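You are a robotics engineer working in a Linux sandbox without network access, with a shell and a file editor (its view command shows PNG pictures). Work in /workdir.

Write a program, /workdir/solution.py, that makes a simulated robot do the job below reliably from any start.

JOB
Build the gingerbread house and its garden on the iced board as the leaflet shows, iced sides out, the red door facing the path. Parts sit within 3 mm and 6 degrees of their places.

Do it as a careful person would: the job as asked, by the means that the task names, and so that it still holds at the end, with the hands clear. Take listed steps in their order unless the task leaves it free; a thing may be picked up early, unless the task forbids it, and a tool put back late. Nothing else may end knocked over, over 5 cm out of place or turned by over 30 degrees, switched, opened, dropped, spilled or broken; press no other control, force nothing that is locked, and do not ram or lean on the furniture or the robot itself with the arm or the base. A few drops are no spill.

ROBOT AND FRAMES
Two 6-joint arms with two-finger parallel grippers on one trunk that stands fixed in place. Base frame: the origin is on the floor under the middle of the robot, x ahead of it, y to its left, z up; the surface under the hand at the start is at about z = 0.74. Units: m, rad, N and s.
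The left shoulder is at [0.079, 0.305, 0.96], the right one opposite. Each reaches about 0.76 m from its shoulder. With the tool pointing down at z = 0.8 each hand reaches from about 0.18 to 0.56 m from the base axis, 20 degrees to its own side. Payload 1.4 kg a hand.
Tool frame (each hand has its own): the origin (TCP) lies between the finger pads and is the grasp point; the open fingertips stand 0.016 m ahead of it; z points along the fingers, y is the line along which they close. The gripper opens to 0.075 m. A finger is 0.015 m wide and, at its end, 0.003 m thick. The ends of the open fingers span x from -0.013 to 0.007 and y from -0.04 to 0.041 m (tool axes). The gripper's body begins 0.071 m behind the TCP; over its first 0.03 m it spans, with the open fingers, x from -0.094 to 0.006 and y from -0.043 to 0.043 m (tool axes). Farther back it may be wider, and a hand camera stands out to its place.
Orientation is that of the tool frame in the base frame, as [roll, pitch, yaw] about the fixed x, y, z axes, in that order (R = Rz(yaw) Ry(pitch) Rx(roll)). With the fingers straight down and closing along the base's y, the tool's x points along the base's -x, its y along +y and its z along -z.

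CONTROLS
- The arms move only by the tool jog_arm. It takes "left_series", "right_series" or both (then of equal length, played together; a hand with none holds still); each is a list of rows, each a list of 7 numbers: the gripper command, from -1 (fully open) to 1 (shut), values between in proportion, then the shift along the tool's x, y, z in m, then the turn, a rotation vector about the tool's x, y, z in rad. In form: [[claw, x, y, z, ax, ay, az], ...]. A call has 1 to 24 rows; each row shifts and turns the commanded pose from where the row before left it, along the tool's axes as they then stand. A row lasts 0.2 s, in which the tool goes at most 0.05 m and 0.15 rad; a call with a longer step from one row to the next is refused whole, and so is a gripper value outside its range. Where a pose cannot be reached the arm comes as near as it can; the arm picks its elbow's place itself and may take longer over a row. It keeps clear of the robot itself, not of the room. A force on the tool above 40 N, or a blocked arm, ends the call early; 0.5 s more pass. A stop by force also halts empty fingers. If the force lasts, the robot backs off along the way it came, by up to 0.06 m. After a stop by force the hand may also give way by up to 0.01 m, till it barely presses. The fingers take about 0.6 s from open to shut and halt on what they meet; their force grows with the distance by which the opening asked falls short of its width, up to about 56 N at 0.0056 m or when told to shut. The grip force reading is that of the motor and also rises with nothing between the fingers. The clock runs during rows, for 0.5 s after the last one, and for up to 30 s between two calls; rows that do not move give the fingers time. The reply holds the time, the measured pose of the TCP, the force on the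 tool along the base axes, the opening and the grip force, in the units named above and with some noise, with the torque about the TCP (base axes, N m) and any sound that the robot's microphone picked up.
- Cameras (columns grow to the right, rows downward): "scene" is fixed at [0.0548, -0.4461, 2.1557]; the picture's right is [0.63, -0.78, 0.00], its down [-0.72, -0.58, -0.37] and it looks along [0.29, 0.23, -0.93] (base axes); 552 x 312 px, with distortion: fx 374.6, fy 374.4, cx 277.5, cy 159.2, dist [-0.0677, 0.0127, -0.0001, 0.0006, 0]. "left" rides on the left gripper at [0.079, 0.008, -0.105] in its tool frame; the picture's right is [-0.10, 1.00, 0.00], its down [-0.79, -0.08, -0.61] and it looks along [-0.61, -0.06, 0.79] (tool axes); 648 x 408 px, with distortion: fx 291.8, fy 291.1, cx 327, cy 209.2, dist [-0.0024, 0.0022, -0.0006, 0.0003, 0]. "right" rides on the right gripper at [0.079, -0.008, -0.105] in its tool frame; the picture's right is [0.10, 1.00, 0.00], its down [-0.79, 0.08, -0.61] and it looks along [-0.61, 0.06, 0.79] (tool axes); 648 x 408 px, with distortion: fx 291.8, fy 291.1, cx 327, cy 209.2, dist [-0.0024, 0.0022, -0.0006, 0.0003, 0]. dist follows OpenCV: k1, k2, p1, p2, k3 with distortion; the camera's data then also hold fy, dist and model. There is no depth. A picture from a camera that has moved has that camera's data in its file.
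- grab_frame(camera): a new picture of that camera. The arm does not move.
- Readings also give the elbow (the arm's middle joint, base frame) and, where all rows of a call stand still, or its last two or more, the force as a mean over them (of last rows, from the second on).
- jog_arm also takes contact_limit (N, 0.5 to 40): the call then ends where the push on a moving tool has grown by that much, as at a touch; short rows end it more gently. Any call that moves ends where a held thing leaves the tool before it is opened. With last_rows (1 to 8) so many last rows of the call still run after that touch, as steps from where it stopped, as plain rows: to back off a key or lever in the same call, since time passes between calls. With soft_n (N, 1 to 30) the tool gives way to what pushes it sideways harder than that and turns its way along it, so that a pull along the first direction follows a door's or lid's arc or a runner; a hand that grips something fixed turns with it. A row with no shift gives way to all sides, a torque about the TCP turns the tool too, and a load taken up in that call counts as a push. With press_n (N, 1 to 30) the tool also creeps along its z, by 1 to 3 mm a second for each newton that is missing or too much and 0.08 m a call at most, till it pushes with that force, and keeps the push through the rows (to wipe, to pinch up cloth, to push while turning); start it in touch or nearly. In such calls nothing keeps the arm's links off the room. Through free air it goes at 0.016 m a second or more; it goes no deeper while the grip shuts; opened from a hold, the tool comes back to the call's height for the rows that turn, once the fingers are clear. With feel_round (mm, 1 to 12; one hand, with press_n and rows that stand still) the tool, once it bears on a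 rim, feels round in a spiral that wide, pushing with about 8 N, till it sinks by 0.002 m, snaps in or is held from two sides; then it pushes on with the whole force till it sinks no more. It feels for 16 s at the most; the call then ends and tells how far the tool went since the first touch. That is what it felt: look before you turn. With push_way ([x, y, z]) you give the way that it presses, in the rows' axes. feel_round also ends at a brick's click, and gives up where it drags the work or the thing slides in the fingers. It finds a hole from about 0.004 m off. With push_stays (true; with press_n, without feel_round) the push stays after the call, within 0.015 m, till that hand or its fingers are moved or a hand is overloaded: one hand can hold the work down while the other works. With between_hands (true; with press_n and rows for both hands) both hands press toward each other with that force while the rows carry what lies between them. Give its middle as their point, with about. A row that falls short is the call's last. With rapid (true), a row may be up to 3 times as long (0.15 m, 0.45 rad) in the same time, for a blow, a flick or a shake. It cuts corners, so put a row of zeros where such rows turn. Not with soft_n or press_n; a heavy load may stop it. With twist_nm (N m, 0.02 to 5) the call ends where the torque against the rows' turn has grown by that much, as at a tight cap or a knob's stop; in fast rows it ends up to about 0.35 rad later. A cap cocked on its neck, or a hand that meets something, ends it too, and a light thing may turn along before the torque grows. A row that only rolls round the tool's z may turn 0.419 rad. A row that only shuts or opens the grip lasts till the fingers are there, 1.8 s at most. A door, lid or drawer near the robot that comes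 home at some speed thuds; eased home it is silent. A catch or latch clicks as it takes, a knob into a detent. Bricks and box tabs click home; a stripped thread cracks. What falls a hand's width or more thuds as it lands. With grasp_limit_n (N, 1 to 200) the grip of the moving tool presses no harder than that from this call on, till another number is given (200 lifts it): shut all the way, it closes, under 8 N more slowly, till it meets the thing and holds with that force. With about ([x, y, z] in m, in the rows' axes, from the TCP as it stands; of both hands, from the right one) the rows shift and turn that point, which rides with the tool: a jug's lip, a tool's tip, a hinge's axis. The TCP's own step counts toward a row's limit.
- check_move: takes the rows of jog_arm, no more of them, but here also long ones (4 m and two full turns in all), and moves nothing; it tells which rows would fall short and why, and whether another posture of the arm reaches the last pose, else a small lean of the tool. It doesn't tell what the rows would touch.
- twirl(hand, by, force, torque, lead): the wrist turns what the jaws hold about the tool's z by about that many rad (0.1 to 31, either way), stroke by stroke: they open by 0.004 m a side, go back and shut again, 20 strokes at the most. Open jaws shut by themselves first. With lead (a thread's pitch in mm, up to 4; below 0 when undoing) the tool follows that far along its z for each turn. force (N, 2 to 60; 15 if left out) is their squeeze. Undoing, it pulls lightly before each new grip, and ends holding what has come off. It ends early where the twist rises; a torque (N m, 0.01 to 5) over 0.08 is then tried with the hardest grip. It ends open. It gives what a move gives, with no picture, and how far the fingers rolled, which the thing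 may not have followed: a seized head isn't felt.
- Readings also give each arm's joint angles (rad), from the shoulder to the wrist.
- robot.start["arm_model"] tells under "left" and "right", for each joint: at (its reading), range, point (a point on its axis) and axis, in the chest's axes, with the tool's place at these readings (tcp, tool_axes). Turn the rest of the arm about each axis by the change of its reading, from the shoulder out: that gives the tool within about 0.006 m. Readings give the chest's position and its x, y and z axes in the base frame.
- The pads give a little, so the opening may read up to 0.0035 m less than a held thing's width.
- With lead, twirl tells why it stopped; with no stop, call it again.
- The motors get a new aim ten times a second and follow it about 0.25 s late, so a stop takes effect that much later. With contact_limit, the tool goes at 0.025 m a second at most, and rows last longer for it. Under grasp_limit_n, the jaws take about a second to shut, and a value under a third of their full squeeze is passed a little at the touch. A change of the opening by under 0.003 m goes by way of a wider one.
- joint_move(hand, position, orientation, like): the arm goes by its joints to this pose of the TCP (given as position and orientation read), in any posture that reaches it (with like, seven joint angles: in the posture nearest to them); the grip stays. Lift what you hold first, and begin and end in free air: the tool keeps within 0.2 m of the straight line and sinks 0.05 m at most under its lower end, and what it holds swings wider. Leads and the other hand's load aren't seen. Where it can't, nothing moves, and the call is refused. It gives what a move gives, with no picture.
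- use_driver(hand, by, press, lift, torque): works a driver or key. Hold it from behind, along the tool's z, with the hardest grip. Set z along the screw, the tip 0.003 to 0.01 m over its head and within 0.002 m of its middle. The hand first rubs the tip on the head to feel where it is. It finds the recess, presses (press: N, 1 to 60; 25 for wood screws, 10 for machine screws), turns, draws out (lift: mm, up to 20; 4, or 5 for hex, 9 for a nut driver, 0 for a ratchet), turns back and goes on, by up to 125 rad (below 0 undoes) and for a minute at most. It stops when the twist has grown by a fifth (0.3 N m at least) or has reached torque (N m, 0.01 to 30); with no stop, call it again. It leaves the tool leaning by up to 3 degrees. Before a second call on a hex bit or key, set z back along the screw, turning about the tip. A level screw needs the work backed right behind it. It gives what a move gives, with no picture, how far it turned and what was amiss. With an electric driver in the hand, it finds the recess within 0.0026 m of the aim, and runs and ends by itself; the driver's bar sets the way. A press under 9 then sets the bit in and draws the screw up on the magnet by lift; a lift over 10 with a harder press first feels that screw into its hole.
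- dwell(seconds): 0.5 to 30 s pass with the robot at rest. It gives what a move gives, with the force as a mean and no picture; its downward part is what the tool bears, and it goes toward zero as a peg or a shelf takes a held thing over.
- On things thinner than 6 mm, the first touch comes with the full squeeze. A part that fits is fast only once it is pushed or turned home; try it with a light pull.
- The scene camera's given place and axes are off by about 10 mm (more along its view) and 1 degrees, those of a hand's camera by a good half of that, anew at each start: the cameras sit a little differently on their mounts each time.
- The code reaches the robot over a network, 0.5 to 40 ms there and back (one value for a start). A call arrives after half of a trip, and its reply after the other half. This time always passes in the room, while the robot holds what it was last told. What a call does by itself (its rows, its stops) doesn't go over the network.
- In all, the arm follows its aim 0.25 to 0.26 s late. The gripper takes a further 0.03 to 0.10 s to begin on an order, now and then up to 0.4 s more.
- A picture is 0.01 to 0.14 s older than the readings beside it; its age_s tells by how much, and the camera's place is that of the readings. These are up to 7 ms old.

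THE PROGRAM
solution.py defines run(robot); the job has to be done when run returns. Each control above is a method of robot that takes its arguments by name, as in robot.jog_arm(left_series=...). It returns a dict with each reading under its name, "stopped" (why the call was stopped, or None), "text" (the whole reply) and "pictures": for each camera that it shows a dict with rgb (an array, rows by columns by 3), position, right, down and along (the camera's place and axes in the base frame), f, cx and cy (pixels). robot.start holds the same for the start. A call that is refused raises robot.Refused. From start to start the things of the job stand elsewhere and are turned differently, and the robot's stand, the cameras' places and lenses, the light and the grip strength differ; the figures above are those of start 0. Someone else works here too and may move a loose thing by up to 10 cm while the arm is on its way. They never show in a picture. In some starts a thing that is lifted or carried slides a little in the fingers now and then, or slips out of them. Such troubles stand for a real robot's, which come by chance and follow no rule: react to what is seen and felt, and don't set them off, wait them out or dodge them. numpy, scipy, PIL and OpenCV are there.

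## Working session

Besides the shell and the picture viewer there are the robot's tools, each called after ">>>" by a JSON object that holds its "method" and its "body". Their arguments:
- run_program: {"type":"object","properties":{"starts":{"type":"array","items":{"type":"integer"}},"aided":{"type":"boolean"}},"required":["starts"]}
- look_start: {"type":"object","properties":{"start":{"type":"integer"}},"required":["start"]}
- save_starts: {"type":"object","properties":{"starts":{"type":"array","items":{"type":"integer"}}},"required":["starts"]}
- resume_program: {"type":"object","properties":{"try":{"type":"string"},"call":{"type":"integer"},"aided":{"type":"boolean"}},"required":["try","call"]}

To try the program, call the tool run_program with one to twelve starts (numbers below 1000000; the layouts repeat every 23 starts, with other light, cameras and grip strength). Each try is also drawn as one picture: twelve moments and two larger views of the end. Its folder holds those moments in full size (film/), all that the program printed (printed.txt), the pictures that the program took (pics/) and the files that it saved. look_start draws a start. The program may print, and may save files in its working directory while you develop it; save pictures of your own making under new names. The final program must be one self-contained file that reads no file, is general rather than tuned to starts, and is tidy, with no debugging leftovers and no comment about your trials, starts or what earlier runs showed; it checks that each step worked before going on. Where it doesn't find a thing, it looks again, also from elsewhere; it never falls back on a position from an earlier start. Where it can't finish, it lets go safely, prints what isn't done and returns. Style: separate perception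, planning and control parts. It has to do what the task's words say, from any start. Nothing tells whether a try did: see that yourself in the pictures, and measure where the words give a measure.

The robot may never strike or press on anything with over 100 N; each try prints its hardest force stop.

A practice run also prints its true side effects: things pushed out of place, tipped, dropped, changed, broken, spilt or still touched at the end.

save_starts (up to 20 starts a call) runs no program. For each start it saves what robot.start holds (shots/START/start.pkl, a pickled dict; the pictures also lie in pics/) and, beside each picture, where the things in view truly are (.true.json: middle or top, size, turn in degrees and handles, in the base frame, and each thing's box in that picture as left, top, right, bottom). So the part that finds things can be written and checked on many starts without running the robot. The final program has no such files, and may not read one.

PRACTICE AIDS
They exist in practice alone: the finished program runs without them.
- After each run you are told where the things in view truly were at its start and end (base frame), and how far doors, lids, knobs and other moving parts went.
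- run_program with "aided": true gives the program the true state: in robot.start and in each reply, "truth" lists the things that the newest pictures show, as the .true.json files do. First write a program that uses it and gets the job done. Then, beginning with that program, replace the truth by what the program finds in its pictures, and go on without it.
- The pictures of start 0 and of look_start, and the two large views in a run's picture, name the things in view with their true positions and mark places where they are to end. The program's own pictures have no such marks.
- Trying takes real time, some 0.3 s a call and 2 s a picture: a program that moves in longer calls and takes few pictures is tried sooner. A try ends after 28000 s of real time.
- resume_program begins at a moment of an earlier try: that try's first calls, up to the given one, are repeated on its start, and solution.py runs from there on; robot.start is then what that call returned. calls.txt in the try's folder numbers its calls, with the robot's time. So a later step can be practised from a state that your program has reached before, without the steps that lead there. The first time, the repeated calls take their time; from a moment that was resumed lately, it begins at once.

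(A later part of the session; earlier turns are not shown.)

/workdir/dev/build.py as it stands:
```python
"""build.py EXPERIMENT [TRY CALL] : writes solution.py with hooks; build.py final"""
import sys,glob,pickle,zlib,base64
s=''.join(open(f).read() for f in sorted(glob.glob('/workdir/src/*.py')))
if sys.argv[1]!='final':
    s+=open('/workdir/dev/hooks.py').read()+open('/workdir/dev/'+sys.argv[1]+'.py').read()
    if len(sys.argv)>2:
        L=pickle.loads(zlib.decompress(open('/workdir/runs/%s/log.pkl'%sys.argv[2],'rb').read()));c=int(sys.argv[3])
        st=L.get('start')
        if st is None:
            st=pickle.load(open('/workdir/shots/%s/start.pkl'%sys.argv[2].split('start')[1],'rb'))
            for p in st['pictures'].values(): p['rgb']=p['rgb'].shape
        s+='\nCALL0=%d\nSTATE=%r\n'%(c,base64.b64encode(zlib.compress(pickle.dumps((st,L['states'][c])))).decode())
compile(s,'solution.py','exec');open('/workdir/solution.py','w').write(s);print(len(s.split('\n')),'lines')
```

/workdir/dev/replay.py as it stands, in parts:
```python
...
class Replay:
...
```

```bash
cd /workdir && python3 dev/build.py final && cp solution.py tmp/final_060.py && cp -r src tmp/src_060 && python3 dev/build.py x1 && cat dev/x1.py
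```

```text
3199 lines
3360 lines

def main(B):
    if STATE: B.survey=lambda:None
    B.build();B.tidy_up()
VERBOSE=0
```

>>> {"method": "run_program", "body": {"starts": [125,126,127,128,129,130,131,132,133,134,135,136]}}

```text
start 125: the program ran to its end; ended at 1321 s after 797 calls; force stops 0; side effects: none; picture: runs/060_start125/film.png
truly, at the start (base frame, m): gingerbread door gable middle [0.653, 0.336, 0.806], turned -102.0 degrees; gingerbread window gable middle [0.623, 0.197, 0.806], turned -102.0 degrees; gingerbread side wall middle [0.547, 0.359, 0.775], turned -102.0 degrees; gingerbread side wall middle [0.517, 0.22, 0.775], turned -102.0 degrees; gingerbread roof panel middle [0.6, 0.347, 0.79], turned -102.0 degrees; gingerbread roof panel middle [0.57, 0.209, 0.79], turned -102.0 degrees; peppermint stick middle [0.438, -0.349, 0.771], turned -4.0 degrees; tall gingerbread tree middle [0.393, -0.268, 0.791], turned -94.0 degrees; small gingerbread tree middle [0.389, -0.342, 0.781], turned -94.0 degrees; gingerbread fence middle [0.34, -0.262, 0.769], turned -94.0 degrees; gingerbread fence middle [0.335, -0.34, 0.769], turned -94.0 degrees; candy cane middle [0.33, -0.405, 0.784], turned -94.0 degrees; candy cane middle [0.384, -0.419, 0.784], turned -94.0 degrees; garden piece rack middle [0.386, -0.346, 0.755], turned -94.0 degrees; iced house board middle [0.505, -0.05, 0.753], turned -90.0 degrees; wall panel rack middle [0.585, 0.278, 0.749], turned -102.0 degrees
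truly, at the end (base frame, m): gingerbread door gable middle [0.5, -0.05, 0.815], turned -89.0 degrees; gingerbread window gable middle [0.58, -0.05, 0.815], turned 91.0 degrees; gingerbread side wall middle [0.539, -0.008, 0.795], turned 180.0 degrees; gingerbread side wall middle [0.541, -0.092, 0.795], turned 0.0 degrees; gingerbread roof panel middle [0.54, -0.084, 0.845], turned 0.0 degrees; gingerbread roof panel middle [0.54, -0.016, 0.845], turned -180.0 degrees; peppermint stick middle [0.541, -0.05, 0.88], turned 90.0 degrees; tall gingerbread tree middle [0.46, 0.038, 0.799], turned -89.0 degrees; small gingerbread tree middle [0.46, -0.138, 0.789], turned -91.0 degrees; gingerbread fence middle [0.413, 0.008, 0.777], turned -90.0 degrees; gingerbread fence middle [0.413, -0.108, 0.777], turned -90.0 degrees; candy cane middle [0.451, -0.005, 0.792], turned 89.0 degrees; candy cane middle [0.451, -0.095, 0.792], turned -90.0 degrees; garden piece rack middle [0.387, -0.346, 0.755], turned -93.0 degrees
   SLID fit22 [ 1  0 -3 -6 37  2]
Trying again: the left hand does not get round the door gable.
Trying again: the left hand does not get round the door gable.
   SLID fit40 [-2  0  3 -6  9 -2]
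   SLID fit114 [   2    0   -1  -17 -128   -7]
   SLID fit123 [   6    0    0    1 -116    0]
   SLID fit171 [  0   1   0  61  -4 -35]
== call 797 t=1321 real=1395 end; pictures 252
MISSING [] cpu 192

start 126: the program ran to its end; ended at 2773 s after 1480 calls; force stops 0; side effects: gb tree tall is still touched; picture: runs/060_start126/film.png
truly, at the start (base frame, m): gingerbread door gable middle [0.551, 0.471, 0.806], turned -89.0 degrees; gingerbread window gable middle [0.553, 0.329, 0.806], turned -89.0 degrees; gingerbread side wall middle [0.443, 0.47, 0.775], turned -89.0 degrees; gingerbread side wall middle [0.445, 0.328, 0.775], turned -89.0 degrees; gingerbread roof panel middle [0.497, 0.47, 0.79], turned -89.0 degrees; gingerbread roof panel middle [0.499, 0.328, 0.79], turned -89.0 degrees; peppermint stick middle [0.545, -0.266, 0.771], turned 9.0 degrees; tall gingerbread tree middle [0.483, -0.198, 0.791], turned -81.0 degrees; small gingerbread tree middle [0.495, -0.271, 0.781], turned -81.0 degrees; gingerbread fence middle [0.429, -0.204, 0.769], turned -81.0 degrees; gingerbread fence middle [0.442, -0.281, 0.769], turned -81.0 degrees; candy cane middle [0.453, -0.345, 0.784], turned -81.0 degrees; candy cane middle [0.508, -0.346, 0.784], turned -81.0 degrees; wall panel rack middle [0.498, 0.399, 0.749], turned -89.0 degrees; garden piece rack middle [0.494, -0.275, 0.755], turned -81.0 degrees
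truly, at the end (base frame, m): gingerbread door gable middle [0.5, 0.051, 0.814], turned -90.0 degrees; gingerbread window gable middle [0.58, 0.05, 0.814], turned 90.0 degrees; gingerbread side wall middle [0.54, 0.092, 0.795], turned 180.0 degrees; gingerbread side wall middle [0.54, 0.008, 0.795], turned 0.0 degrees; gingerbread roof panel middle [0.54, 0.016, 0.845], turned -1.0 degrees; gingerbread roof panel middle [0.541, 0.084, 0.845], turned 179.0 degrees; peppermint stick middle [0.541, 0.05, 0.88], turned -91.0 degrees; tall gingerbread tree middle [0.334, 0.101, 0.89], turned -104.0 degrees; small gingerbread tree middle [0.495, -0.271, 0.781], turned -80.0 degrees; gingerbread fence middle [0.429, -0.205, 0.769], turned -81.0 degrees; gingerbread fence middle [0.442, -0.281, 0.769], turned -80.0 degrees; candy cane middle [0.451, 0.095, 0.792], turned 90.0 degrees; candy cane middle [0.451, 0.005, 0.792], turned -91.0 degrees; iced house board middle [0.505, 0.05, 0.753], turned -90.0 degrees; wall panel rack middle [0.498, 0.399, 0.749], turned -89.0 degrees; garden piece rack middle [0.493, -0.275, 0.755], turned -80.0 degrees
   SLID fit288 [ -2   0   3   1 139 -16]
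   SLID fit305 [ -1   0  -3  13 -89  17]
   SLID fit408 [   1    0    2   -6 -135   -8]
   SLID fit417 [ -1   0   1   3 136   0]
   SLID fit468 [-1  0 -3  9  6 12]
   SLID fit601 [-1  0 -3  7  6  7]
== call 1480 t=2773 real=2702 end; pictures 409
MISSING ['left tree', 'right tree', 'left fence', 'right fence'] cpu 323

start 127: the program ran to its end; ended at 1078 s after 657 calls; force stops 0; side effects: none; picture: runs/060_start127/film.png
truly, at the start (base frame, m): gingerbread door gable middle [0.408, 0.36, 0.806], turned -74.0 degrees; gingerbread window gable middle [0.446, 0.224, 0.806], turned -74.0 degrees; gingerbread side wall middle [0.304, 0.331, 0.775], turned -74.0 degrees; gingerbread side wall middle [0.342, 0.194, 0.775], turned -74.0 degrees; gingerbread roof panel middle [0.356, 0.346, 0.79], turned -74.0 degrees; gingerbread roof panel middle [0.394, 0.209, 0.79], turned -74.0 degrees; peppermint stick middle [0.613, -0.374, 0.771], turned -5.0 degrees; tall gingerbread tree middle [0.569, -0.292, 0.791], turned -95.0 degrees; small gingerbread tree middle [0.563, -0.366, 0.781], turned -95.0 degrees; gingerbread fence middle [0.516, -0.286, 0.769], turned -95.0 degrees; gingerbread fence middle [0.509, -0.364, 0.769], turned -95.0 degrees; candy cane middle [0.504, -0.428, 0.784], turned -95.0 degrees; candy cane middle [0.557, -0.443, 0.784], turned -95.0 degrees; wall panel rack middle [0.375, 0.277, 0.749], turned -74.0 degrees; garden piece rack middle [0.561, -0.37, 0.755], turned -95.0 degrees
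truly, at the end (base frame, m): gingerbread door gable middle [0.5, -0.05, 0.814], turned -90.0 degrees; gingerbread window gable middle [0.58, -0.05, 0.814], turned 90.0 degrees; gingerbread side wall middle [0.541, -0.009, 0.795], turned 180.0 degrees; gingerbread side wall middle [0.539, -0.092, 0.795], turned 0.0 degrees; gingerbread roof panel middle [0.54, -0.084, 0.845], turned -1.0 degrees; gingerbread roof panel middle [0.541, -0.016, 0.845], turned 179.0 degrees; peppermint stick middle [0.541, -0.05, 0.88], turned 89.0 degrees; tall gingerbread tree middle [0.46, 0.039, 0.799], turned -90.0 degrees; small gingerbread tree middle [0.46, -0.137, 0.789], turned -89.0 degrees; gingerbread fence middle [0.413, -0.108, 0.777], turned -91.0 degrees; gingerbread fence middle [0.413, 0.008, 0.777], turned -90.0 degrees; candy cane middle [0.451, -0.005, 0.792], turned 89.0 degrees; candy cane middle [0.451, -0.095, 0.792], turned -90.0 degrees; wall panel rack middle [0.375, 0.277, 0.749], turned -74.0 degrees
Trying again: the right hand does not get round the small tree.
== call 657 t=1078 real=1182 end; pictures 209
MISSING [] cpu 153

start 128: the program ran to its end; ended at 1039 s after 625 calls; force stops 0; side effects: none; picture: runs/060_start128/film.png
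truly, at the start (base frame, m): gingerbread door gable middle [0.475, 0.388, 0.806], turned -65.0 degrees; gingerbread window gable middle [0.535, 0.259, 0.806], turned -65.0 degrees; gingerbread side wall middle [0.377, 0.342, 0.775], turned -65.0 degrees; gingerbread side wall middle [0.437, 0.214, 0.775], turned -65.0 degrees; gingerbread roof panel middle [0.426, 0.365, 0.79], turned -65.0 degrees; gingerbread roof panel middle [0.486, 0.236, 0.79], turned -65.0 degrees; peppermint stick middle [0.503, -0.372, 0.771], turned -4.0 degrees; tall gingerbread tree middle [0.459, -0.291, 0.791], turned -94.0 degrees; small gingerbread tree middle [0.454, -0.364, 0.781], turned -94.0 degrees; gingerbread fence middle [0.406, -0.285, 0.769], turned -94.0 degrees; gingerbread fence middle [0.4, -0.362, 0.769], turned -94.0 degrees; candy cane middle [0.395, -0.427, 0.784], turned -94.0 degrees; candy cane middle [0.448, -0.441, 0.784], turned -94.0 degrees; garden piece rack middle [0.452, -0.368, 0.755], turned -94.0 degrees; iced house board middle [0.505, -0.05, 0.753], turned -90.0 degrees; wall panel rack middle [0.456, 0.301, 0.749], turned -65.0 degrees
truly, at the end (base frame, m): gingerbread door gable middle [0.5, -0.05, 0.814], turned -89.0 degrees; gingerbread window gable middle [0.58, -0.049, 0.814], turned 90.0 degrees; gingerbread side wall middle [0.54, -0.007, 0.795], turned -180.0 degrees; gingerbread side wall middle [0.541, -0.091, 0.795], turned 0.0 degrees; gingerbread roof panel middle [0.539, -0.015, 0.845], turned -180.0 degrees; gingerbread roof panel middle [0.539, -0.084, 0.845], turned 0.0 degrees; peppermint stick middle [0.541, -0.05, 0.88], turned 91.0 degrees; tall gingerbread tree middle [0.46, 0.037, 0.799], turned -89.0 degrees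; small gingerbread tree middle [0.46, -0.138, 0.789], turned -91.0 degrees; gingerbread fence middle [0.413, 0.008, 0.777], turned -90.0 degrees; gingerbread fence middle [0.413, -0.109, 0.777], turned -90.0 degrees; candy cane middle [0.451, -0.005, 0.792], turned 89.0 degrees; candy cane middle [0.451, -0.095, 0.792], turned -90.0 degrees; garden piece rack middle [0.453, -0.368, 0.755], turned -95.0 degrees; wall panel rack middle [0.457, 0.301, 0.749], turned -65.0 degrees
   SLID fit13 [ 2  0  2 11 20  1]
 s54(-1.2 0.5 19.6) p55(0.1 -1.8 5.2)F3 p56(0.3 -0.8 2.1)F4   SLID fit18 [ -1   0  -1   6 126  -2]
   SLID fit50 [ 0  0  3 -1 10 -1]
 s606(-0.5 -1.2 18.3) p607(0.4 -0.8 6.7)F3 p608(0.4 -0.7 -0.4)F3   SLID fit283 [  1   0   2 -13 -80   3]
== call 625 t=1039 real=1157 end; pictures 209
MISSING [] cpu 165

start 129: the program ran to its end; ended at 1046 s after 636 calls; force stops 0; side effects: none; picture: runs/060_start129/film.png
truly, at the start (base frame, m): gingerbread door gable middle [0.461, 0.336, 0.806], turned -97.0 degrees; gingerbread window gable middle [0.445, 0.195, 0.806], turned -97.0 degrees; gingerbread side wall middle [0.354, 0.348, 0.775], turned -97.0 degrees; gingerbread side wall middle [0.337, 0.207, 0.775], turned -97.0 degrees; gingerbread roof panel middle [0.407, 0.342, 0.79], turned -97.0 degrees; gingerbread roof panel middle [0.391, 0.201, 0.79], turned -97.0 degrees; peppermint stick middle [0.427, -0.332, 0.771], turned -4.0 degrees; tall gingerbread tree middle [0.383, -0.251, 0.791], turned -94.0 degrees; small gingerbread tree middle [0.378, -0.325, 0.781], turned -94.0 degrees; gingerbread fence middle [0.329, -0.245, 0.769], turned -94.0 degrees; gingerbread fence middle [0.324, -0.323, 0.769], turned -94.0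 degrees; candy cane middle [0.319, -0.388, 0.784], turned -94.0 degrees; candy cane middle [0.372, -0.401, 0.784], turned -94.0 degrees; garden piece rack middle [0.376, -0.329, 0.755], turned -94.0 degrees; iced house board middle [0.505, -0.05, 0.753], turned -90.0 degrees; wall panel rack middle [0.399, 0.272, 0.749], turned -97.0 degrees
truly, at the end (base frame, m): gingerbread door gable middle [0.5, -0.05, 0.814], turned -90.0 degrees; gingerbread window gable middle [0.58, -0.05, 0.814], turned 90.0 degrees; gingerbread side wall middle [0.539, -0.092, 0.795], turned 0.0 degrees; gingerbread side wall middle [0.539, -0.008, 0.795], turned 180.0 degrees; gingerbread roof panel middle [0.54, -0.084, 0.845], turned 0.0 degrees; gingerbread roof panel middle [0.541, -0.015, 0.845], turned 180.0 degrees; peppermint stick middle [0.54, -0.05, 0.88], turned -90.0 degrees; tall gingerbread tree middle [0.46, 0.038, 0.799], turned -90.0 degrees; small gingerbread tree middle [0.46, -0.138, 0.789], turned -91.0 degrees; gingerbread fence middle [0.413, 0.007, 0.777], turned -90.0 degrees; gingerbread fence middle [0.413, -0.108, 0.777], turned -90.0 degrees; candy cane middle [0.451, -0.005, 0.792], turned 89.0 degrees; candy cane middle [0.451, -0.095, 0.792], turned -91.0 degrees; garden piece rack middle [0.376, -0.329, 0.755], turned -94.0 degrees; wall panel rack middle [0.399, 0.272, 0.749], turned -97.0 degrees
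== call 636 t=1046 real=1183 end; pictures 213
MISSING [] cpu 151

start 130: the program ran to its end; ended at 994 s after 609 calls; force stops 0; side effects: none; picture: runs/060_start130/film.png
truly, at the start (base frame, m): gingerbread door gable middle [0.431, 0.365, 0.806], turned -82.0 degrees; gingerbread window gable middle [0.452, 0.225, 0.806], turned -82.0 degrees; gingerbread side wall middle [0.325, 0.35, 0.775], turned -82.0 degrees; gingerbread side wall middle [0.345, 0.209, 0.775], turned -82.0 degrees; gingerbread roof panel middle [0.378, 0.357, 0.79], turned -82.0 degrees; gingerbread roof panel middle [0.399, 0.217, 0.79], turned -82.0 degrees; peppermint stick middle [0.52, -0.383, 0.771], turned -3.0 degrees; tall gingerbread tree middle [0.474, -0.302, 0.791], turned -93.0 degrees; small gingerbread tree middle [0.47, -0.376, 0.781], turned -93.0 degrees; gingerbread fence middle [0.421, -0.297, 0.769], turned -93.0 degrees; gingerbread fence middle [0.416, -0.375, 0.769], turned -93.0 degrees; candy cane middle [0.412, -0.44, 0.784], turned -93.0 degrees; candy cane middle [0.466, -0.453, 0.784], turned -93.0 degrees; wall panel rack middle [0.388, 0.287, 0.749], turned -82.0 degrees; garden piece rack middle [0.468, -0.38, 0.755], turned -93.0 degrees
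truly, at the end (base frame, m): gingerbread door gable middle [0.5, -0.05, 0.814], turned -90.0 degrees; gingerbread window gable middle [0.58, -0.05, 0.814], turned 91.0 degrees; gingerbread side wall middle [0.54, -0.009, 0.795], turned 180.0 degrees; gingerbread side wall middle [0.541, -0.092, 0.795], turned 0.0 degrees; gingerbread roof panel middle [0.54, -0.084, 0.845], turned 0.0 degrees; gingerbread roof panel middle [0.541, -0.016, 0.845], turned 180.0 degrees; peppermint stick middle [0.541, -0.05, 0.88], turned 86.0 degrees; tall gingerbread tree middle [0.46, 0.039, 0.799], turned -89.0 degrees; small gingerbread tree middle [0.46, -0.138, 0.789], turned -91.0 degrees; gingerbread fence middle [0.413, 0.008, 0.777], turned -90.0 degrees; gingerbread fence middle [0.413, -0.108, 0.777], turned -90.0 degrees; candy cane middle [0.451, -0.005, 0.792], turned 89.0 degrees; candy cane middle [0.451, -0.095, 0.792], turned -90.0 degrees; wall panel rack middle [0.389, 0.287, 0.749], turned -82.0 degrees; garden piece rack middle [0.468, -0.38, 0.755], turned -93.0 degrees
   TRACK FAILED    fit22 N 37r 38l: window gable 187/0.51, right finger 48/0.88, right finger 79/0.72, left finger 98/0.74, left finger 107/0.76 | rig
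   SLID fit123 [  0   1   0  63  -2 -33]
== call 609 t=994 real=1109 end; pictures 210
MISSING [] cpu 144

start 131: the program ran to its end; ended at 1273 s after 808 calls; force stops 0; side effects: none; picture: runs/060_start131/film.png
truly, at the start (base frame, m): gingerbread door gable middle [0.564, 0.227, 0.806], turned -113.0 degrees; gingerbread window gable middle [0.509, 0.096, 0.806], turned -113.0 degrees; gingerbread side wall middle [0.465, 0.269, 0.775], turned -113.0 degrees; gingerbread side wall middle [0.41, 0.138, 0.775], turned -113.0 degrees; gingerbread roof panel middle [0.515, 0.248, 0.79], turned -113.0 degrees; gingerbread roof panel middle [0.46, 0.117, 0.79], turned -113.0 degrees; peppermint stick middle [0.553, -0.478, 0.771], turned 3.0 degrees; tall gingerbread tree middle [0.499, -0.403, 0.791], turned -87.0 degrees; small gingerbread tree middle [0.502, -0.477, 0.781], turned -87.0 degrees; gingerbread fence middle [0.445, -0.403, 0.769], turned -87.0 degrees; gingerbread fence middle [0.449, -0.481, 0.769], turned -87.0 degrees; candy cane middle [0.452, -0.546, 0.784], turned -87.0 degrees; candy cane middle [0.506, -0.553, 0.784], turned -87.0 degrees; wall panel rack middle [0.487, 0.182, 0.749], turned -113.0 degrees; garden piece rack middle [0.501, -0.481, 0.755], turned -87.0 degrees
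truly, at the end (base frame, m): gingerbread door gable middle [0.55, -0.15, 0.815], turned -90.0 degrees; gingerbread window gable middle [0.629, -0.151, 0.815], turned 90.0 degrees; gingerbread side wall middle [0.59, -0.192, 0.795], turned 0.0 degrees; gingerbread side wall middle [0.59, -0.109, 0.795], turned 180.0 degrees; gingerbread roof panel middle [0.59, -0.185, 0.845], turned 0.0 degrees; gingerbread roof panel middle [0.59, -0.116, 0.845], turned 180.0 degrees; peppermint stick middle [0.591, -0.15, 0.88], turned 90.0 degrees; tall gingerbread tree middle [0.51, -0.062, 0.799], turned -90.0 degrees; small gingerbread tree middle [0.51, -0.238, 0.789], turned -91.0 degrees; gingerbread fence middle [0.463, -0.092, 0.777], turned -90.0 degrees; gingerbread fence middle [0.463, -0.208, 0.777], turned -90.0 degrees; candy cane middle [0.501, -0.105, 0.792], turned 89.0 degrees; candy cane middle [0.501, -0.195, 0.792], turned -91.0 degrees
   SLID fit31 [ 3  1  1 -1 10  7]
   SLID fit41 [-1  0  0  4 95 -6]
Trying again: the right hand does not get round the stick.
   SLID fit89 [  -2   -2    2 -191   -1  116]
Trying again: the right hand does not get round the cane.
   SLID fit142 [-2  0  3  9 49 -2]
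 s674(1.5 2.8 26.4) p675(2.6 -0.9 4.3)F4 p676(-7.3 15.2 14.9)F6   SLID fit200 [   0    0   -3    9 -120   -5]
 s678(-0.5 13.2 9.3 ~0.7) p680(1.7 -2.7 -4.9)F2   TRACK FAILED    fit216 N 681r 682l: tall tree 52/0.02, board 1156/0.68, door gable 517/0.83, roof 44
== call 808 t=1272 real=1312 end; pictures 267
MISSING ['right wall'] cpu 157

start 132: the program ran to its end; ended at 1293 s after 760 calls; force stops 0; side effects: none; picture: runs/060_start132/film.png
truly, at the start (base frame, m): gingerbread door gable middle [0.557, 0.309, 0.806], turned -74.0 degrees; gingerbread window gable middle [0.595, 0.172, 0.806], turned -74.0 degrees; gingerbread side wall middle [0.453, 0.28, 0.775], turned -74.0 degrees; gingerbread side wall middle [0.491, 0.143, 0.775], turned -74.0 degrees; gingerbread roof panel middle [0.505, 0.295, 0.79], turned -74.0 degrees; gingerbread roof panel middle [0.543, 0.158, 0.79], turned -74.0 degrees; peppermint stick middle [0.596, -0.403, 0.771], turned -14.0 degrees; tall gingerbread tree middle [0.566, -0.315, 0.791], turned -104.0 degrees; small gingerbread tree middle [0.548, -0.387, 0.781], turned -104.0 degrees; gingerbread fence middle [0.514, -0.3, 0.769], turned -104.0 degrees; gingerbread fence middle [0.495, -0.375, 0.769], turned -104.0 degrees; candy cane middle [0.48, -0.438, 0.784], turned -104.0 degrees; candy cane middle [0.529, -0.461, 0.784], turned -104.0 degrees; wall panel rack middle [0.524, 0.226, 0.749], turned -74.0 degrees; garden piece rack middle [0.545, -0.39, 0.755], turned -104.0 degrees
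truly, at the end (base frame, m): gingerbread door gable middle [0.55, -0.1, 0.814], turned -91.0 degrees; gingerbread window gable middle [0.629, -0.1, 0.815], turned 89.0 degrees; gingerbread side wall middle [0.59, -0.058, 0.795], turned 180.0 degrees; gingerbread side wall middle [0.589, -0.141, 0.795], turned 0.0 degrees; gingerbread roof panel middle [0.589, -0.066, 0.845], turned 179.0 degrees; gingerbread roof panel middle [0.589, -0.134, 0.845], turned -1.0 degrees; peppermint stick middle [0.59, -0.1, 0.88], turned 88.0 degrees; tall gingerbread tree middle [0.51, -0.012, 0.799], turned -89.0 degrees; small gingerbread tree middle [0.51, -0.188, 0.789], turned -90.0 degrees; gingerbread fence middle [0.463, -0.158, 0.777], turned -90.0 degrees; gingerbread fence middle [0.463, -0.041, 0.777], turned -90.0 degrees; candy cane middle [0.5, -0.055, 0.792], turned 92.0 degrees; candy cane middle [0.501, -0.145, 0.792], turned -90.0 degrees
   SLID fit16 [-3  0  6 -3 -1  1]
   SLID fit83 [-3  0  3  0  7 -7]
   SLID fit92 [-4  0  2  0  1 -1]
   SLID fit104 [  0  -2   1 -87   0  57]
== call 760 t=1293 real=1359 end; pictures 235
MISSING [] cpu 168

start 133: the program ran to its end; ended at 1061 s after 637 calls; force stops 0; side effects: none; picture: runs/060_start133/film.png
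truly, at the start (base frame, m): gingerbread door gable middle [0.543, 0.357, 0.806], turned -68.0 degrees; gingerbread window gable middle [0.597, 0.225, 0.806], turned -68.0 degrees; gingerbread side wall middle [0.443, 0.316, 0.775], turned -68.0 degrees; gingerbread side wall middle [0.497, 0.184, 0.775], turned -68.0 degrees; gingerbread roof panel middle [0.493, 0.336, 0.79], turned -68.0 degrees; gingerbread roof panel middle [0.547, 0.205, 0.79], turned -68.0 degrees; peppermint stick middle [0.568, -0.37, 0.771], turned -23.0 degrees; tall gingerbread tree middle [0.552, -0.279, 0.791], turned -113.0 degrees; small gingerbread tree middle [0.523, -0.347, 0.781], turned -113.0 degrees; gingerbread fence middle [0.503, -0.256, 0.769], turned -113.0 degrees; gingerbread fence middle [0.473, -0.327, 0.769], turned -113.0 degrees; candy cane middle [0.447, -0.387, 0.784], turned -113.0 degrees; candy cane middle [0.493, -0.417, 0.784], turned -113.0 degrees; wall panel rack middle [0.52, 0.27, 0.749], turned -68.0 degrees; garden piece rack middle [0.52, -0.35, 0.755], turned -113.0 degrees
truly, at the end (base frame, m): gingerbread door gable middle [0.5, -0.05, 0.814], turned -90.0 degrees; gingerbread window gable middle [0.58, -0.05, 0.815], turned 90.0 degrees; gingerbread side wall middle [0.54, -0.008, 0.795], turned -180.0 degrees; gingerbread side wall middle [0.541, -0.092, 0.795], turned 0.0 degrees; gingerbread roof panel middle [0.541, -0.016, 0.845], turned 180.0 degrees; gingerbread roof panel middle [0.54, -0.084, 0.845], turned 0.0 degrees; peppermint stick middle [0.543, -0.05, 0.88], turned 90.0 degrees; tall gingerbread tree middle [0.46, 0.038, 0.799], turned -90.0 degrees; small gingerbread tree middle [0.46, -0.138, 0.789], turned -91.0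 degrees; gingerbread fence middle [0.413, -0.108, 0.777], turned -91.0 degrees; gingerbread fence middle [0.413, 0.007, 0.777], turned -90.0 degrees; candy cane middle [0.451, -0.005, 0.792], turned 90.0 degrees; candy cane middle [0.451, -0.095, 0.792], turned -90.0 degrees
   SLID fit104 [ -4   0   1 -15 162  13]
  !! call 381 STOPPED stopped in row 23 (right hand): the held thing left the tool; the commanded pose is now the measured one
  !! call 381 heard: thud, thud
Trying again: a piece has slipped out of the fingers.
   SLID fit357 [ -1   0  -2  -3 -82   7]
== call 637 t=1061 real=1230 end; pictures 222
MISSING [] cpu 182

start 134: the program ran to its end; ended at 1285 s after 774 calls; force stops 0; side effects: none; picture: runs/060_start134/film.png
truly, at the start (base frame, m): gingerbread door gable middle [0.476, 0.324, 0.806], turned -105.0 degrees; gingerbread window gable middle [0.439, 0.187, 0.806], turned -105.0 degrees; gingerbread side wall middle [0.372, 0.353, 0.775], turned -105.0 degrees; gingerbread side wall middle [0.334, 0.216, 0.775], turned -105.0 degrees; gingerbread roof panel middle [0.424, 0.338, 0.79], turned -105.0 degrees; gingerbread roof panel middle [0.386, 0.202, 0.79], turned -105.0 degrees; peppermint stick middle [0.574, -0.386, 0.771], turned -4.0 degrees; tall gingerbread tree middle [0.529, -0.305, 0.791], turned -94.0 degrees; small gingerbread tree middle [0.524, -0.379, 0.781], turned -94.0 degrees; gingerbread fence middle [0.475, -0.3, 0.769], turned -94.0 degrees; gingerbread fence middle [0.47, -0.377, 0.769], turned -94.0 degrees; candy cane middle [0.466, -0.442, 0.784], turned -94.0 degrees; candy cane middle [0.519, -0.456, 0.784], turned -94.0 degrees; wall panel rack middle [0.405, 0.27, 0.749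], turned -105.0 degrees; garden piece rack middle [0.522, -0.383, 0.755], turned -94.0 degrees
truly, at the end (base frame, m): gingerbread door gable middle [0.55, -0.049, 0.814], turned -89.0 degrees; gingerbread window gable middle [0.63, -0.049, 0.814], turned 91.0 degrees; gingerbread side wall middle [0.591, -0.092, 0.795], turned 0.0 degrees; gingerbread side wall middle [0.59, -0.007, 0.795], turned -180.0 degrees; gingerbread roof panel middle [0.59, -0.084, 0.845], turned 0.0 degrees; gingerbread roof panel middle [0.59, -0.015, 0.845], turned 180.0 degrees; peppermint stick middle [0.59, -0.049, 0.88], turned -90.0 degrees; tall gingerbread tree middle [0.51, 0.038, 0.799], turned -90.0 degrees; small gingerbread tree middle [0.51, -0.138, 0.789], turned -91.0 degrees; gingerbread fence middle [0.463, 0.008, 0.777], turned -91.0 degrees; gingerbread fence middle [0.463, -0.108, 0.777], turned -90.0 degrees; candy cane middle [0.501, -0.005, 0.792], turned 89.0 degrees; candy cane middle [0.499, -0.095, 0.792], turned -92.0 degrees; wall panel rack middle [0.405, 0.27, 0.749], turned -106.0 degrees
Trying again: the right hand does not get round the stick.
   SLID fit96 [  0   1   2 106 -12 -63]
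   TRACK FAILED    fit104 N 431l 432r: stick 72/0.19, left finger 44/0.84, left finger 47/0.23, right finger 48/0.60, right finger 83/0.64 | left hand
Trying again: the left hand does not see the stick.
   SLID fit131 [-1  0  3 15 34  8]
== call 774 t=1285 real=1359 end; pictures 254
MISSING [] cpu 193

start 135: the program ran to its end; ended at 1490 s after 857 calls; force stops 0; side effects: none; picture: runs/060_start135/film.png
truly, at the start (base frame, m): gingerbread door gable middle [0.626, 0.291, 0.806], turned -100.0 degrees; gingerbread window gable middle [0.602, 0.152, 0.806], turned -100.0 degrees; gingerbread side wall middle [0.52, 0.31, 0.775], turned -100.0 degrees; gingerbread side wall middle [0.496, 0.17, 0.775], turned -100.0 degrees; gingerbread roof panel middle [0.573, 0.301, 0.79], turned -100.0 degrees; gingerbread roof panel middle [0.549, 0.161, 0.79], turned -100.0 degrees; peppermint stick middle [0.476, -0.377, 0.771], turned 8.0 degrees; tall gingerbread tree middle [0.415, -0.307, 0.791], turned -82.0 degrees; small gingerbread tree middle [0.426, -0.38, 0.781], turned -82.0 degrees; gingerbread fence middle [0.362, -0.313, 0.769], turned -82.0 degrees; gingerbread fence middle [0.372, -0.39, 0.769], turned -82.0 degrees; candy cane middle [0.382, -0.454, 0.784], turned -82.0 degrees; candy cane middle [0.436, -0.456, 0.784], turned -82.0 degrees; garden piece rack middle [0.424, -0.384, 0.755], turned -82.0 degrees; iced house board middle [0.505, -0.1, 0.753], turned -90.0 degrees; wall panel rack middle [0.561, 0.231, 0.749], turned -100.0 degrees
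truly, at the end (base frame, m): gingerbread door gable middle [0.5, -0.1, 0.814], turned -89.0 degrees; gingerbread window gable middle [0.58, -0.1, 0.814], turned 91.0 degrees; gingerbread side wall middle [0.541, -0.141, 0.795], turned 0.0 degrees; gingerbread side wall middle [0.54, -0.057, 0.795], turned -180.0 degrees; gingerbread roof panel middle [0.541, -0.134, 0.845], turned 0.0 degrees; gingerbread roof panel middle [0.54, -0.065, 0.845], turned -180.0 degrees; peppermint stick middle [0.542, -0.1, 0.88], turned -90.0 degrees; tall gingerbread tree middle [0.46, -0.012, 0.799], turned -89.0 degrees; small gingerbread tree middle [0.46, -0.188, 0.789], turned -91.0 degrees; gingerbread fence middle [0.413, -0.043, 0.777], turned -90.0 degrees; gingerbread fence middle [0.413, -0.158, 0.777], turned -91.0 degrees; candy cane middle [0.451, -0.055, 0.792], turned 89.0 degrees; candy cane middle [0.451, -0.145, 0.792], turned -91.0 degrees; garden piece rack middle [0.426, -0.384, 0.755], turned -82.0 degrees
Trying again: the left hand does not get round the door gable.
  !! call 135 left hand out of reach, approached as far as the arm can: row 9 (row 9: joint 4 at its end (1 is at the shoulder); short by 0.004 m and 
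Trying again: the left arm cannot get there.
Trying again: the left hand does not get round the door gable.
   TRACK FAILED    fit50 N 209r 210l: door gable 73/0.58, right finger 48/0.75, right finger 45/1.00, left finger 96/0.77, left finger 57/0.18 | left 
Trying again: the right hand does not see the door gable.
   SLID fit96 [  0   0  -1  -5 187  11]
 s759(-2.8 -1.6 17.0) p760(-2.2 -0.4 7.8)F3 p761(-0.5 0.3 0.7)F3   SLID fit283 [   1    0    6   -9 -249    7]
   UNPLACED right fence    fit323 N 776r: board 555/0.98, door gable 127/0.91, window gable 22/0.86, roof 562/0.96, roof 71/0.87, wall 13/0.85, wall 3
== call 857 t=1490 real=1542 end; pictures 264
MISSING [] cpu 235

start 136: the program ran to its end; ended at 965 s after 584 calls; force stops 0; side effects: none; picture: runs/060_start136/film.png
truly, at the start (base frame, m): gingerbread door gable middle [0.443, 0.328, 0.806], turned -109.0 degrees; gingerbread window gable middle [0.396, 0.194, 0.806], turned -109.0 degrees; gingerbread side wall middle [0.341, 0.364, 0.775], turned -109.0 degrees; gingerbread side wall middle [0.294, 0.23, 0.775], turned -109.0 degrees; gingerbread roof panel middle [0.392, 0.346, 0.79], turned -109.0 degrees; gingerbread roof panel middle [0.345, 0.212, 0.79], turned -109.0 degrees; peppermint stick middle [0.547, -0.378, 0.771], turned -31.0 degrees; tall gingerbread tree middle [0.544, -0.286, 0.791], turned -121.0 degrees; small gingerbread tree middle [0.506, -0.349, 0.781], turned -121.0 degrees; gingerbread fence middle [0.499, -0.256, 0.769], turned -121.0 degrees; gingerbread fence middle [0.459, -0.323, 0.769], turned -121.0 degrees; candy cane middle [0.426, -0.379, 0.784], turned -121.0 degrees; candy cane middle [0.467, -0.415, 0.784], turned -121.0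 degrees; wall panel rack middle [0.368, 0.279, 0.749], turned -109.0 degrees; iced house board middle [0.505, -0.05, 0.753], turned -90.0 degrees; garden piece rack middle [0.502, -0.352, 0.755], turned -121.0 degrees
truly, at the end (base frame, m): gingerbread door gable middle [0.5, -0.05, 0.814], turned -90.0 degrees; gingerbread window gable middle [0.58, -0.05, 0.814], turned 90.0 degrees; gingerbread side wall middle [0.541, -0.091, 0.795], turned 0.0 degrees; gingerbread side wall middle [0.541, -0.008, 0.795], turned -180.0 degrees; gingerbread roof panel middle [0.539, -0.084, 0.845], turned 0.0 degrees; gingerbread roof panel middle [0.54, -0.016, 0.845], turned 180.0 degrees; peppermint stick middle [0.541, -0.05, 0.88], turned 90.0 degrees; tall gingerbread tree middle [0.46, 0.038, 0.799], turned -90.0 degrees; small gingerbread tree middle [0.46, -0.138, 0.789], turned -91.0 degrees; gingerbread fence middle [0.413, -0.109, 0.777], turned -90.0 degrees; gingerbread fence middle [0.413, 0.008, 0.777], turned -90.0 degrees; candy cane middle [0.451, -0.095, 0.792], turned -91.0 degrees; candy cane middle [0.451, -0.005, 0.792], turned 90.0 degrees; wall panel rack middle [0.368, 0.279, 0.749], turned -109.0 degrees; garden piece rack middle [0.502, -0.351, 0.755], turned -121.0 degrees
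   SLID fit121 [-2  0  3  4 51  0]
 s528(1.7 -2.9 18.3) p529(-0.2 -0.9 8.3)F4 p530(-0.3 -0.7 6.5)F6   SLID fit202 [  0   0   6 -12 -28  -2]
== call 584 t=965 real=1085 end; pictures 195
MISSING [] cpu 140
```

```bash
cd /workdir && grep -n "" runs/060_start126/notes.txt | awk -F: '/right cane/{p=1} p' | cut -c1-420 | head -70
```

```text
46:== call 392 t=659 real=699 right cane
47: > take 0.7 l(w8 8,59 z-9+0-5 y+0-10+0 c0.3)
48: > insert 0.3 
49: s418(1.6 -0.1 20.3) p419(1.3 1.4 10.8)F4 s421(2.5 1.3 11.6) p423(0.7 2.3 10.6)F5 s425(1.3 2.1 11.6) p427(0.0 -0.3 5.6)F1 p428(0.3 0.0 -1.4)F3 s430(0.2 0.1 -0.5) placed434(-1.5 0.2 -0.8)
50:== call 434 t=724 real=776 left cane
51: > take VIA 5.2 r(w8 7,60 z-3+0-10 y+0+10+0 c0.5)
52: > insert VIA 4.3 
53: s462(1.2 -3.6 17.6) p463(3.3 -1.3 11.7)F6 s465(3.4 -4.4 11.7) p467(-1.7 2.2 3.8)F1 p468(-0.8 2.3 0.1)F5 s470(-0.4 0.2 -0.3) placed474(-2.6 -1.1 -0.7)
54:== call 474 t=789 real=838 right cane
55: > take 1.5 r(w8 8,60 z-7+0-7 y+0-10+0 c0.7)
56: > insert 0.2 
57: s501(0.8 -1.1 22.4) p502(-0.4 1.2 10.2)F3 s504(-1.0 -0.6 10.9) p506(0.1 0.7 3.8)F1 p507(-0.3 0.8 -0.8)F1 s509(0.2 0.1 0.1) placed513(1.4 0.3 -0.3)
58:== call 513 t=856 real=913 right cane
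59: > take 2.4 r(w7 7,52 z-5+0-9 y+0-10+0 c0.4)
60: > insert 1.7 
61: > insert 5.7 
62: s539(2.6 -3.3 25.2) > hand_over 11.1 l(w7 -13,8 z+10+0-3 y+0-10+0 c0.1)
63: > hand_over 6.7 r(w7 7,52 z-5+0-9 y+0-10+0 c2.5)
64: > insert 1.5 
65: > hand_over 11.2 l(w7 -13,8 z+10+0-3 y+0-10+0 c0.1)
66: > hand_over 6.8 r(w7 7,52 z-5+0-9 y+0-10+0 c2.5)
67: > insert 2.5 
68: > hand_over 11.3 l(w7 -13,8 z+10+0-3 y+0-10+0 c0.1)
69: > hand_over 6.9 r(w7 7,52 z-5+0-9 y+0-10+0 c2.7)
70: > insert 2.2 
71: > hand_over 11.5 l(w7 -13,8 z+10+0-3 y+0-10+0 c0.1)
72: > hand_over 7.1 r(w7 7,52 z-5+0-9 y+0-10+0 c2.8)
73: > insert 2.6 
74: > hand_over 11.6 l(w7 -13,8 z+10+0-3 y+0-10+0 c0.1)
75: > hand_over 7.2 r(w7 7,52 z-5+0-9 y+0-10+0 c3.0)
76: > insert 2.0 
77: > hand_over 11.7 l(w7 -13,8 z+10+0-3 y+0-10+0 c0.1)
78:   SLID fit288 [ -2   0   3   1 139 -16]
79: > hand_over 7.3 r(w7 7,52 z-5+0-9 y+0-10+0 c3.1)
80:   SLID fit305 [ -1   0  -3  13 -89  17]
81: > insert 2.3 
82: > hand_over 11.9 l(w7 -13,8 z+10+0-3 y+0-10+0 c0.1)
83: > hand_over 7.4 r(w7 7,52 z-5+0-9 y+0-10+0 c3.2)
84: > insert 2.6 
85: > hand_over 12.0 l(w7 -13,8 z+10+0-3 y+0-10+0 c0.1)
86: > hand_over 7.6 r(w7 7,52 z-5+0-9 y+0-10+0 c3.3)
87: > insert 3.0 
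88: > hand_over 12.1 l(w7 -13,8 z+10+0-3 y+0-10+0 c0.1)
89: > hand_over 7.7 r(w7 7,52 z-5+0-9 y+0-10+0 c3.4)
90: > insert 1.9 
91: > hand_over 12.2 l(w7 -13,8 z+10+0-3 y+0-10+0 c0.1)
92:   SLID fit408 [   1    0    2   -6 -135   -8]
93:   SLID fit417 [ -1   0   1   3 136   0]
94: > hand_over 7.8 r(w7 7,52 z-5+0-9 y+0-10+0 c3.5)
95: > insert 1.9 
96: > hand_over 12.2 l(w7 -13,8 z+10+0-3 y+0-10+0 c0.1)
97: > hand_over 7.8 r(w7 10,58 z-5+0-9 y+0-10+0 c3.6)
98: > insert 1.3 
99: > hand_over 12.2 l(w7 -13,8 z+10+0-3 y+0-10+0 c0.1)
100: > hand_over 7.8 r(w7 10,58 z-5+0-9 y+0-10+0 c3.6)
101:   SLID fit468 [-1  0 -3  9  6 12]
102: > insert 1.3 
103: > hand_over 12.2 l(w7 -13,8 z+10+0-3 y+0-10+0 c0.1)
104: > hand_over 7.8 r(w7 10,58 z-5+0-9 y+0-10+0 c3.6)
105: > insert 1.5 
106: > hand_over 12.2 l(w7 -13,8 z+10+0-3 y+0-10+0 c0.1)
107: > hand_over 7.8 r(w7 10,58 z-5+0-9 y+0-10+0 c3.6)
108: > insert 1.6 
109: > hand_over 12.2 l(w7 -13,8 z+10+0-3 y+0-10+0 c0.1)
110: > hand_over 7.8 r(w7 10,58 z-5+0-9 y+0-10+0 c3.6)
111: > insert 1.1 
112: > hand_over 12.2 l(w7 -13,8 z+10+0-3 y+0-10+0 c0.1)
113: > hand_over 7.8 r(w7 10,58 z-5+0-9 y+0-10+0 c3.6)
114: > insert 1.3 
115: > hand_over 12.2 l(w7 -13,8 z+10+0-3 y+0-10+0 c0.1)
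```

```bash
cd /workdir && sed -n 60,175p dev/hooks.py | cut -c1-260; cat > tmp/w2.py <<'E'
exec(open('/workdir/dev/replay.py').read())
R=Replay('060_start126');B=R.B;W=R.W;P=B.planner
print([(i,f['views']) for i,f in enumerate(R.L['fits']) if 500<f['views'][0][0]<680])
E
python3 tmp/w2.py
```

```text
Eyes.match=_ma
_G=Drive.glide
def _gl(s,*goals,**k):
    goal=goals[-1];e0=goal[:3,3]-s.arm.tool.pose[:3,3];q0=s.arm.joints;want=s.arm.solve(goal)-s.arm.solve(s.arm.tool.pose)
    r=_G(s,*goals,**k);e=s.arm.tool.pose[:3,3]-goal[:3,3]
    if SEAT[0] and k.get('pace')==0.004: _note(B,'peck',SEAT[0].misses())
    if VERBOSE>1: print('   glide%d %s by %s left %s rot %.0f | dq %s miss %s'%(SPY.n+CALL0,s.arm.name[0],np.round(e0*1e3,1),np.round(e*1e3,1),norm(offset(goal,s.arm.tool.pose)[3:])*1e3,np.round(want*1e3).astype(int),np.round((s.arm.joints-q0-want)*1e3).astype
    return r
Drive.glide=_gl
def _note(s,word,m):
    arm=next((a for a in s.world.arms if a.held),None)
    c=m.mean(axis=0)*1e3;d=(m[-1]-m[0])*500
    print(' %s%s(%.1f %.1f %.1f%s)'%(word[0] if word!='placed' else word,SPY.n+CALL0 if word!='hover' else '',*c,'' if norm(d)<.5 else ' ~%.1f'%norm(d)),end='\n' if word=='placed' else '' if word!='peck' else 'F%.0f'%norm(SPY.log[-1][2][arm.name+'_force']))
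_ME=Builder.measure
def _me(s,seating): _ME(s,seating);_note(s,'seen',seating.misses())
Builder.measure=_me
_LO=Builder.lower;SEAT=[None]
def _lo(s,seating,f):
    SEAT[0]=seating
    try: return _LO(s,seating,f)
    finally: SEAT[0]=None
Builder.lower=_lo
_CK=Builder.check
def _ck(s,place,c):
    piece=place.piece;_CK(s,place,c);_note(s,'placed',place.miss(piece)[None])
Builder.check=_ck
_PLAN=Builder.plan
def _plan(s,place): s.route=_PLAN(s,place);return s.route
Builder.plan=_plan
_P=Drive.pinch
def _pi(s,w,f):
    r=_P(s,w,f)
    if not r or w>0.007 and not f or not (8<s.arm.squeeze<60 if f else 3.2<s.arm.squeeze<11): print('   %d pinch %s %.1f -> %.1f mm %.1f N'%(SPY.n+CALL0,s.arm.name,w*1e3,s.arm.opening*1e3,s.arm.squeeze))
    return r
Drive.pinch=_pi
def _wrap(name):
    f=getattr(Builder,name)
    def g(s,*a):
        if name in('take','hand_over','insert'): print(' > %s%s %.1f %s'%(name,'' if s.route.place in s.world.places else ' VIA',s.route.cost,' '.join(desc(*h) for h in s.route.holds[(name!='take'):3 if name=='take' else 2])))
        else: print(' > %d %s %s'%(SPY.n+CALL0,name,a[0].name if a else ''),np.round(offset(a[0].pose,a[1])*1e3) if name=='shove' else '')
        try: return f(s,*a)
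        finally: mark('',True)
    setattr(Builder,name,g)
for _n in ('take','hand_over','insert','search','locate','inspect','adjust','shove','stand_up','set_down'): _wrap(_n)
_EI=Builder.ease_in
def _ei(s,seating): print(' EASE',end='');_EI(s,seating)
Builder.ease_in=_ei
_T=Eyes.track
def _tr(s,views,piece,*a):
    l0=piece.local;n=len(FITS);r=_T(s,views,piece,*a);d=offset(inverse(l0),inverse(piece.local))*1e3
    if not r: print('   TRACK FAILED',LAST[0])
    elif norm(d[:3])>3 or norm(d[3:])>60: print('   SLID fit%d'%n,np.round(d).astype(int))
    return r
Eyes.track=_tr
_CH=Builder.inspect
def _ch(s):
    had=[p for p in s.world.places if p.piece];_CH(s)
    print('   misses',' '.join('%s(%.1f %.1f %.1f)'%(p.name,*p.miss(p.piece)*1e3) for p in s.world.places if p.piece))
    for p in had:
        if not p.piece: print('   UNPLACED',p.name,LAST[0])
Builder.inspect=_ch
_RV=Eyes.review
def _rv(s,views):
    r=_RV(s,views)
    if not r or min(r.values())<0.55: print('   REVIEW',LAST[0])
    return r
Eyes.review=_rv
VERBOSE=1;STATE=None;KEEP=('Trying','SLID','UNPLACED','MISSING','!!','Error','end;','FAILED')
def desc(a,g):
    P=g.poses;v=lambda x:''.join('%+d'%round(10*c) for c in x);return '%s(w%.0f %.0f,%.0f z%s y%s c%.1f)'%(a.name[0],g.widths*1e3,P[0,3]*1e3,P[2,3]*1e3,v(P[:3,2]),v(P[:3,1]),g.costs)
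def run(robot):
    global SPY,B,T0
    T0=time.time();SPY=Spy(robot)
    import sys,io
    out=sys.stdout;buf=sys.stdout=io.StringIO()
    try: _run(robot)
    finally:
        sys.stdout=out;t=buf.getvalue();open('notes.txt','w').write(t)
        keep=[l[:150] for l in t.split('\n') if any(w in l for w in KEEP)]
        print('\n'.join(keep[:6]+keep[6:][-5:]))
def _run(robot):
    global B
    if STATE:
        SPY.start,state=pickle.loads(zlib.decompress(base64.b64decode(STATE)));SPY.t=robot.start.get('time',0)
        for p in SPY.start['pictures'].values(): p['rgb']=np.zeros(p['rgb'],np.uint8)
    START=dict(SPY.start,pictures={c:dict(p,rgb=p['rgb'].shape) for c,p in SPY.start['pictures'].items()})
    B=Builder(SPY)
    if STATE: set_state(B,state)
    try: main(B)
    except SystemError: print('cap')
    except Exception: print(traceback.format_exc())
    mark('end; pictures %d'%SPY.pics)
    print('MISSING',B.undone(),'cpu %.0f'%time.process_time())
    open('log.pkl','wb').write(zlib.compress(pickle.dumps(dict(log=SPY.log,fits=FITS,states=STATES,call0=CALL0,start=START))))
_RL=Builder.release
def _rl(s,seating): _RL(s,seating);mark(seating.place.name)
Builder.release=_rl
[(148, [(503, 'right'), (504, 'left')]), (149, [(508, 'right'), (509, 'left')]), (150, [(512, 'right'), (513, 'left')]), (151, [(512, 'right'), (513, 'left')]), (152, [(512, 'right'), (513, 'left')]), (153, [(512, 'right'), (513, 'left')]), (154, [(512, 'right'), (513, 'left')]), (155, [(512, 'right'), (513, 'left')]), (156, [(512, 'right'), (513, 'left')]), (157, [(512, 'right'), (513, 'left')]), (158, [(512, 'right'), (513, 'left')]), (159, [(512, 'right'), (513, 'left')]), (160, [(512, 'right'), (513, 'left')]), (161, [(512, 'right'), (513, 'left')]), (162, [(517, 'right')]), (163, [(519, 'right')]),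 (164, [(522, 'right')]), (165, [(533, 'right'), (534, 'left')]), (166, [(535, 'right'), (536, 'left')]), (167, [(538, 'right'), (539, 'left')]), (168, [(544, 'left')]), (169, [(548, 'left'), (549, 'right')]), (170, [(548, 'left'), (549, 'right')]), (171, [(548, 'left'), (549, 'right')]), (172, [(548, 'left'), (549, 'right')]), (173, [(548, 'left'), (549, 'right')]), (174, [(548, 'left'), (549, 'right')]), (175, [(548, 'left'), (549, 'right')]), (176, [(548, 'left'), (549, 'right')]), (177, [(552, 'left'), (553, 'right')]), (178, [(552, 'left'), (553, 'right')]), (179, [(552, 'left'), (553, 'right')]), (180, [(552, 'left'), (553, 'right')]), (181, [(552, 'left'), (553, 'right')]), (182, [(552, 'left'), (553, 'right')]), (183, [(552, 'left'), (553, 'right')]), (184, [(552, 'left'), (553, 'right')]), (185, [(564, 'right')]), (186, [(568, 'right'), (569, 'left')]), (187, [(572, 'right'), (573, 'left')]), (188, [(572, 'right'), (573, 'left')]), (189, [(572, 'right'), (573, 'left')]), (190, [(572, 'right'), (573, 'left')]), (191, [(572, 'right'), (573, 'left')]), (192, [(572, 'right'), (573, 'left')]), (193, [(572, 'right'), (573, 'left')]), (194, [(572, 'right'), (573, 'left')]), (195, [(584, 'right'), (585, 'left')]), (196, [(591, 'left')]), (197, [(595, 'left'), (596, 'right')]), (198, [(595, 'left'), (596, 'right')]), (199, [(595, 'left'), (596, 'right')]), (200, [(595, 'left'), (596, 'right')]), (201, [(595, 'left'), (596, 'right')]), (202, [(595, 'left'), (596, 'right')]), (203, [(595, 'left'), (596, 'right')]), (204, [(595, 'left'), (596, 'right')]), (205, [(599, 'left'), (600, 'right')]), (206, [(611, 'right')]), (207, [(615, 'right'), (616, 'left')]), (208, [(620, 'right'), (621, 'left')]), (209, [(620, 'right'), (621, 'left')]), (210, [(620, 'right'), (621, 'left')]),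 (211, [(620, 'right'), (621, 'left')]), (212, [(620, 'right'), (621, 'left')]), (213, [(620, 'right'), (621, 'left')]), (214, [(620, 'right'), (621, 'left')]), (215, [(620, 'right'), (621, 'left')]), (216, [(632, 'right'), (633, 'left')]), (217, [(639, 'left')]), (218, [(643, 'left'), (644, 'right')]), (219, [(643, 'left'), (644, 'right')]), (220, [(643, 'left'), (644, 'right')]), (221, [(643, 'left'), (644, 'right')]), (222, [(643, 'left'), (644, 'right')]), (223, [(643, 'left'), (644, 'right')]), (224, [(643, 'left'), (644, 'right')]), (225, [(643, 'left'), (644, 'right')]), (226, [(647, 'left'), (648, 'right')]), (227, [(659, 'right')]), (228, [(663, 'right'), (664, 'left')]), (229, [(667, 'right'), (668, 'left')]), (230, [(667, 'right'), (668, 'left')]), (231, [(667, 'right'), (668, 'left')]), (232, [(667, 'right'), (668, 'left')]), (233, [(667, 'right'), (668, 'left')]), (234, [(667, 'right'), (668, 'left')]), (235, [(667, 'right'), (668, 'left')]), (236, [(667, 'right'), (668, 'left')])]
```

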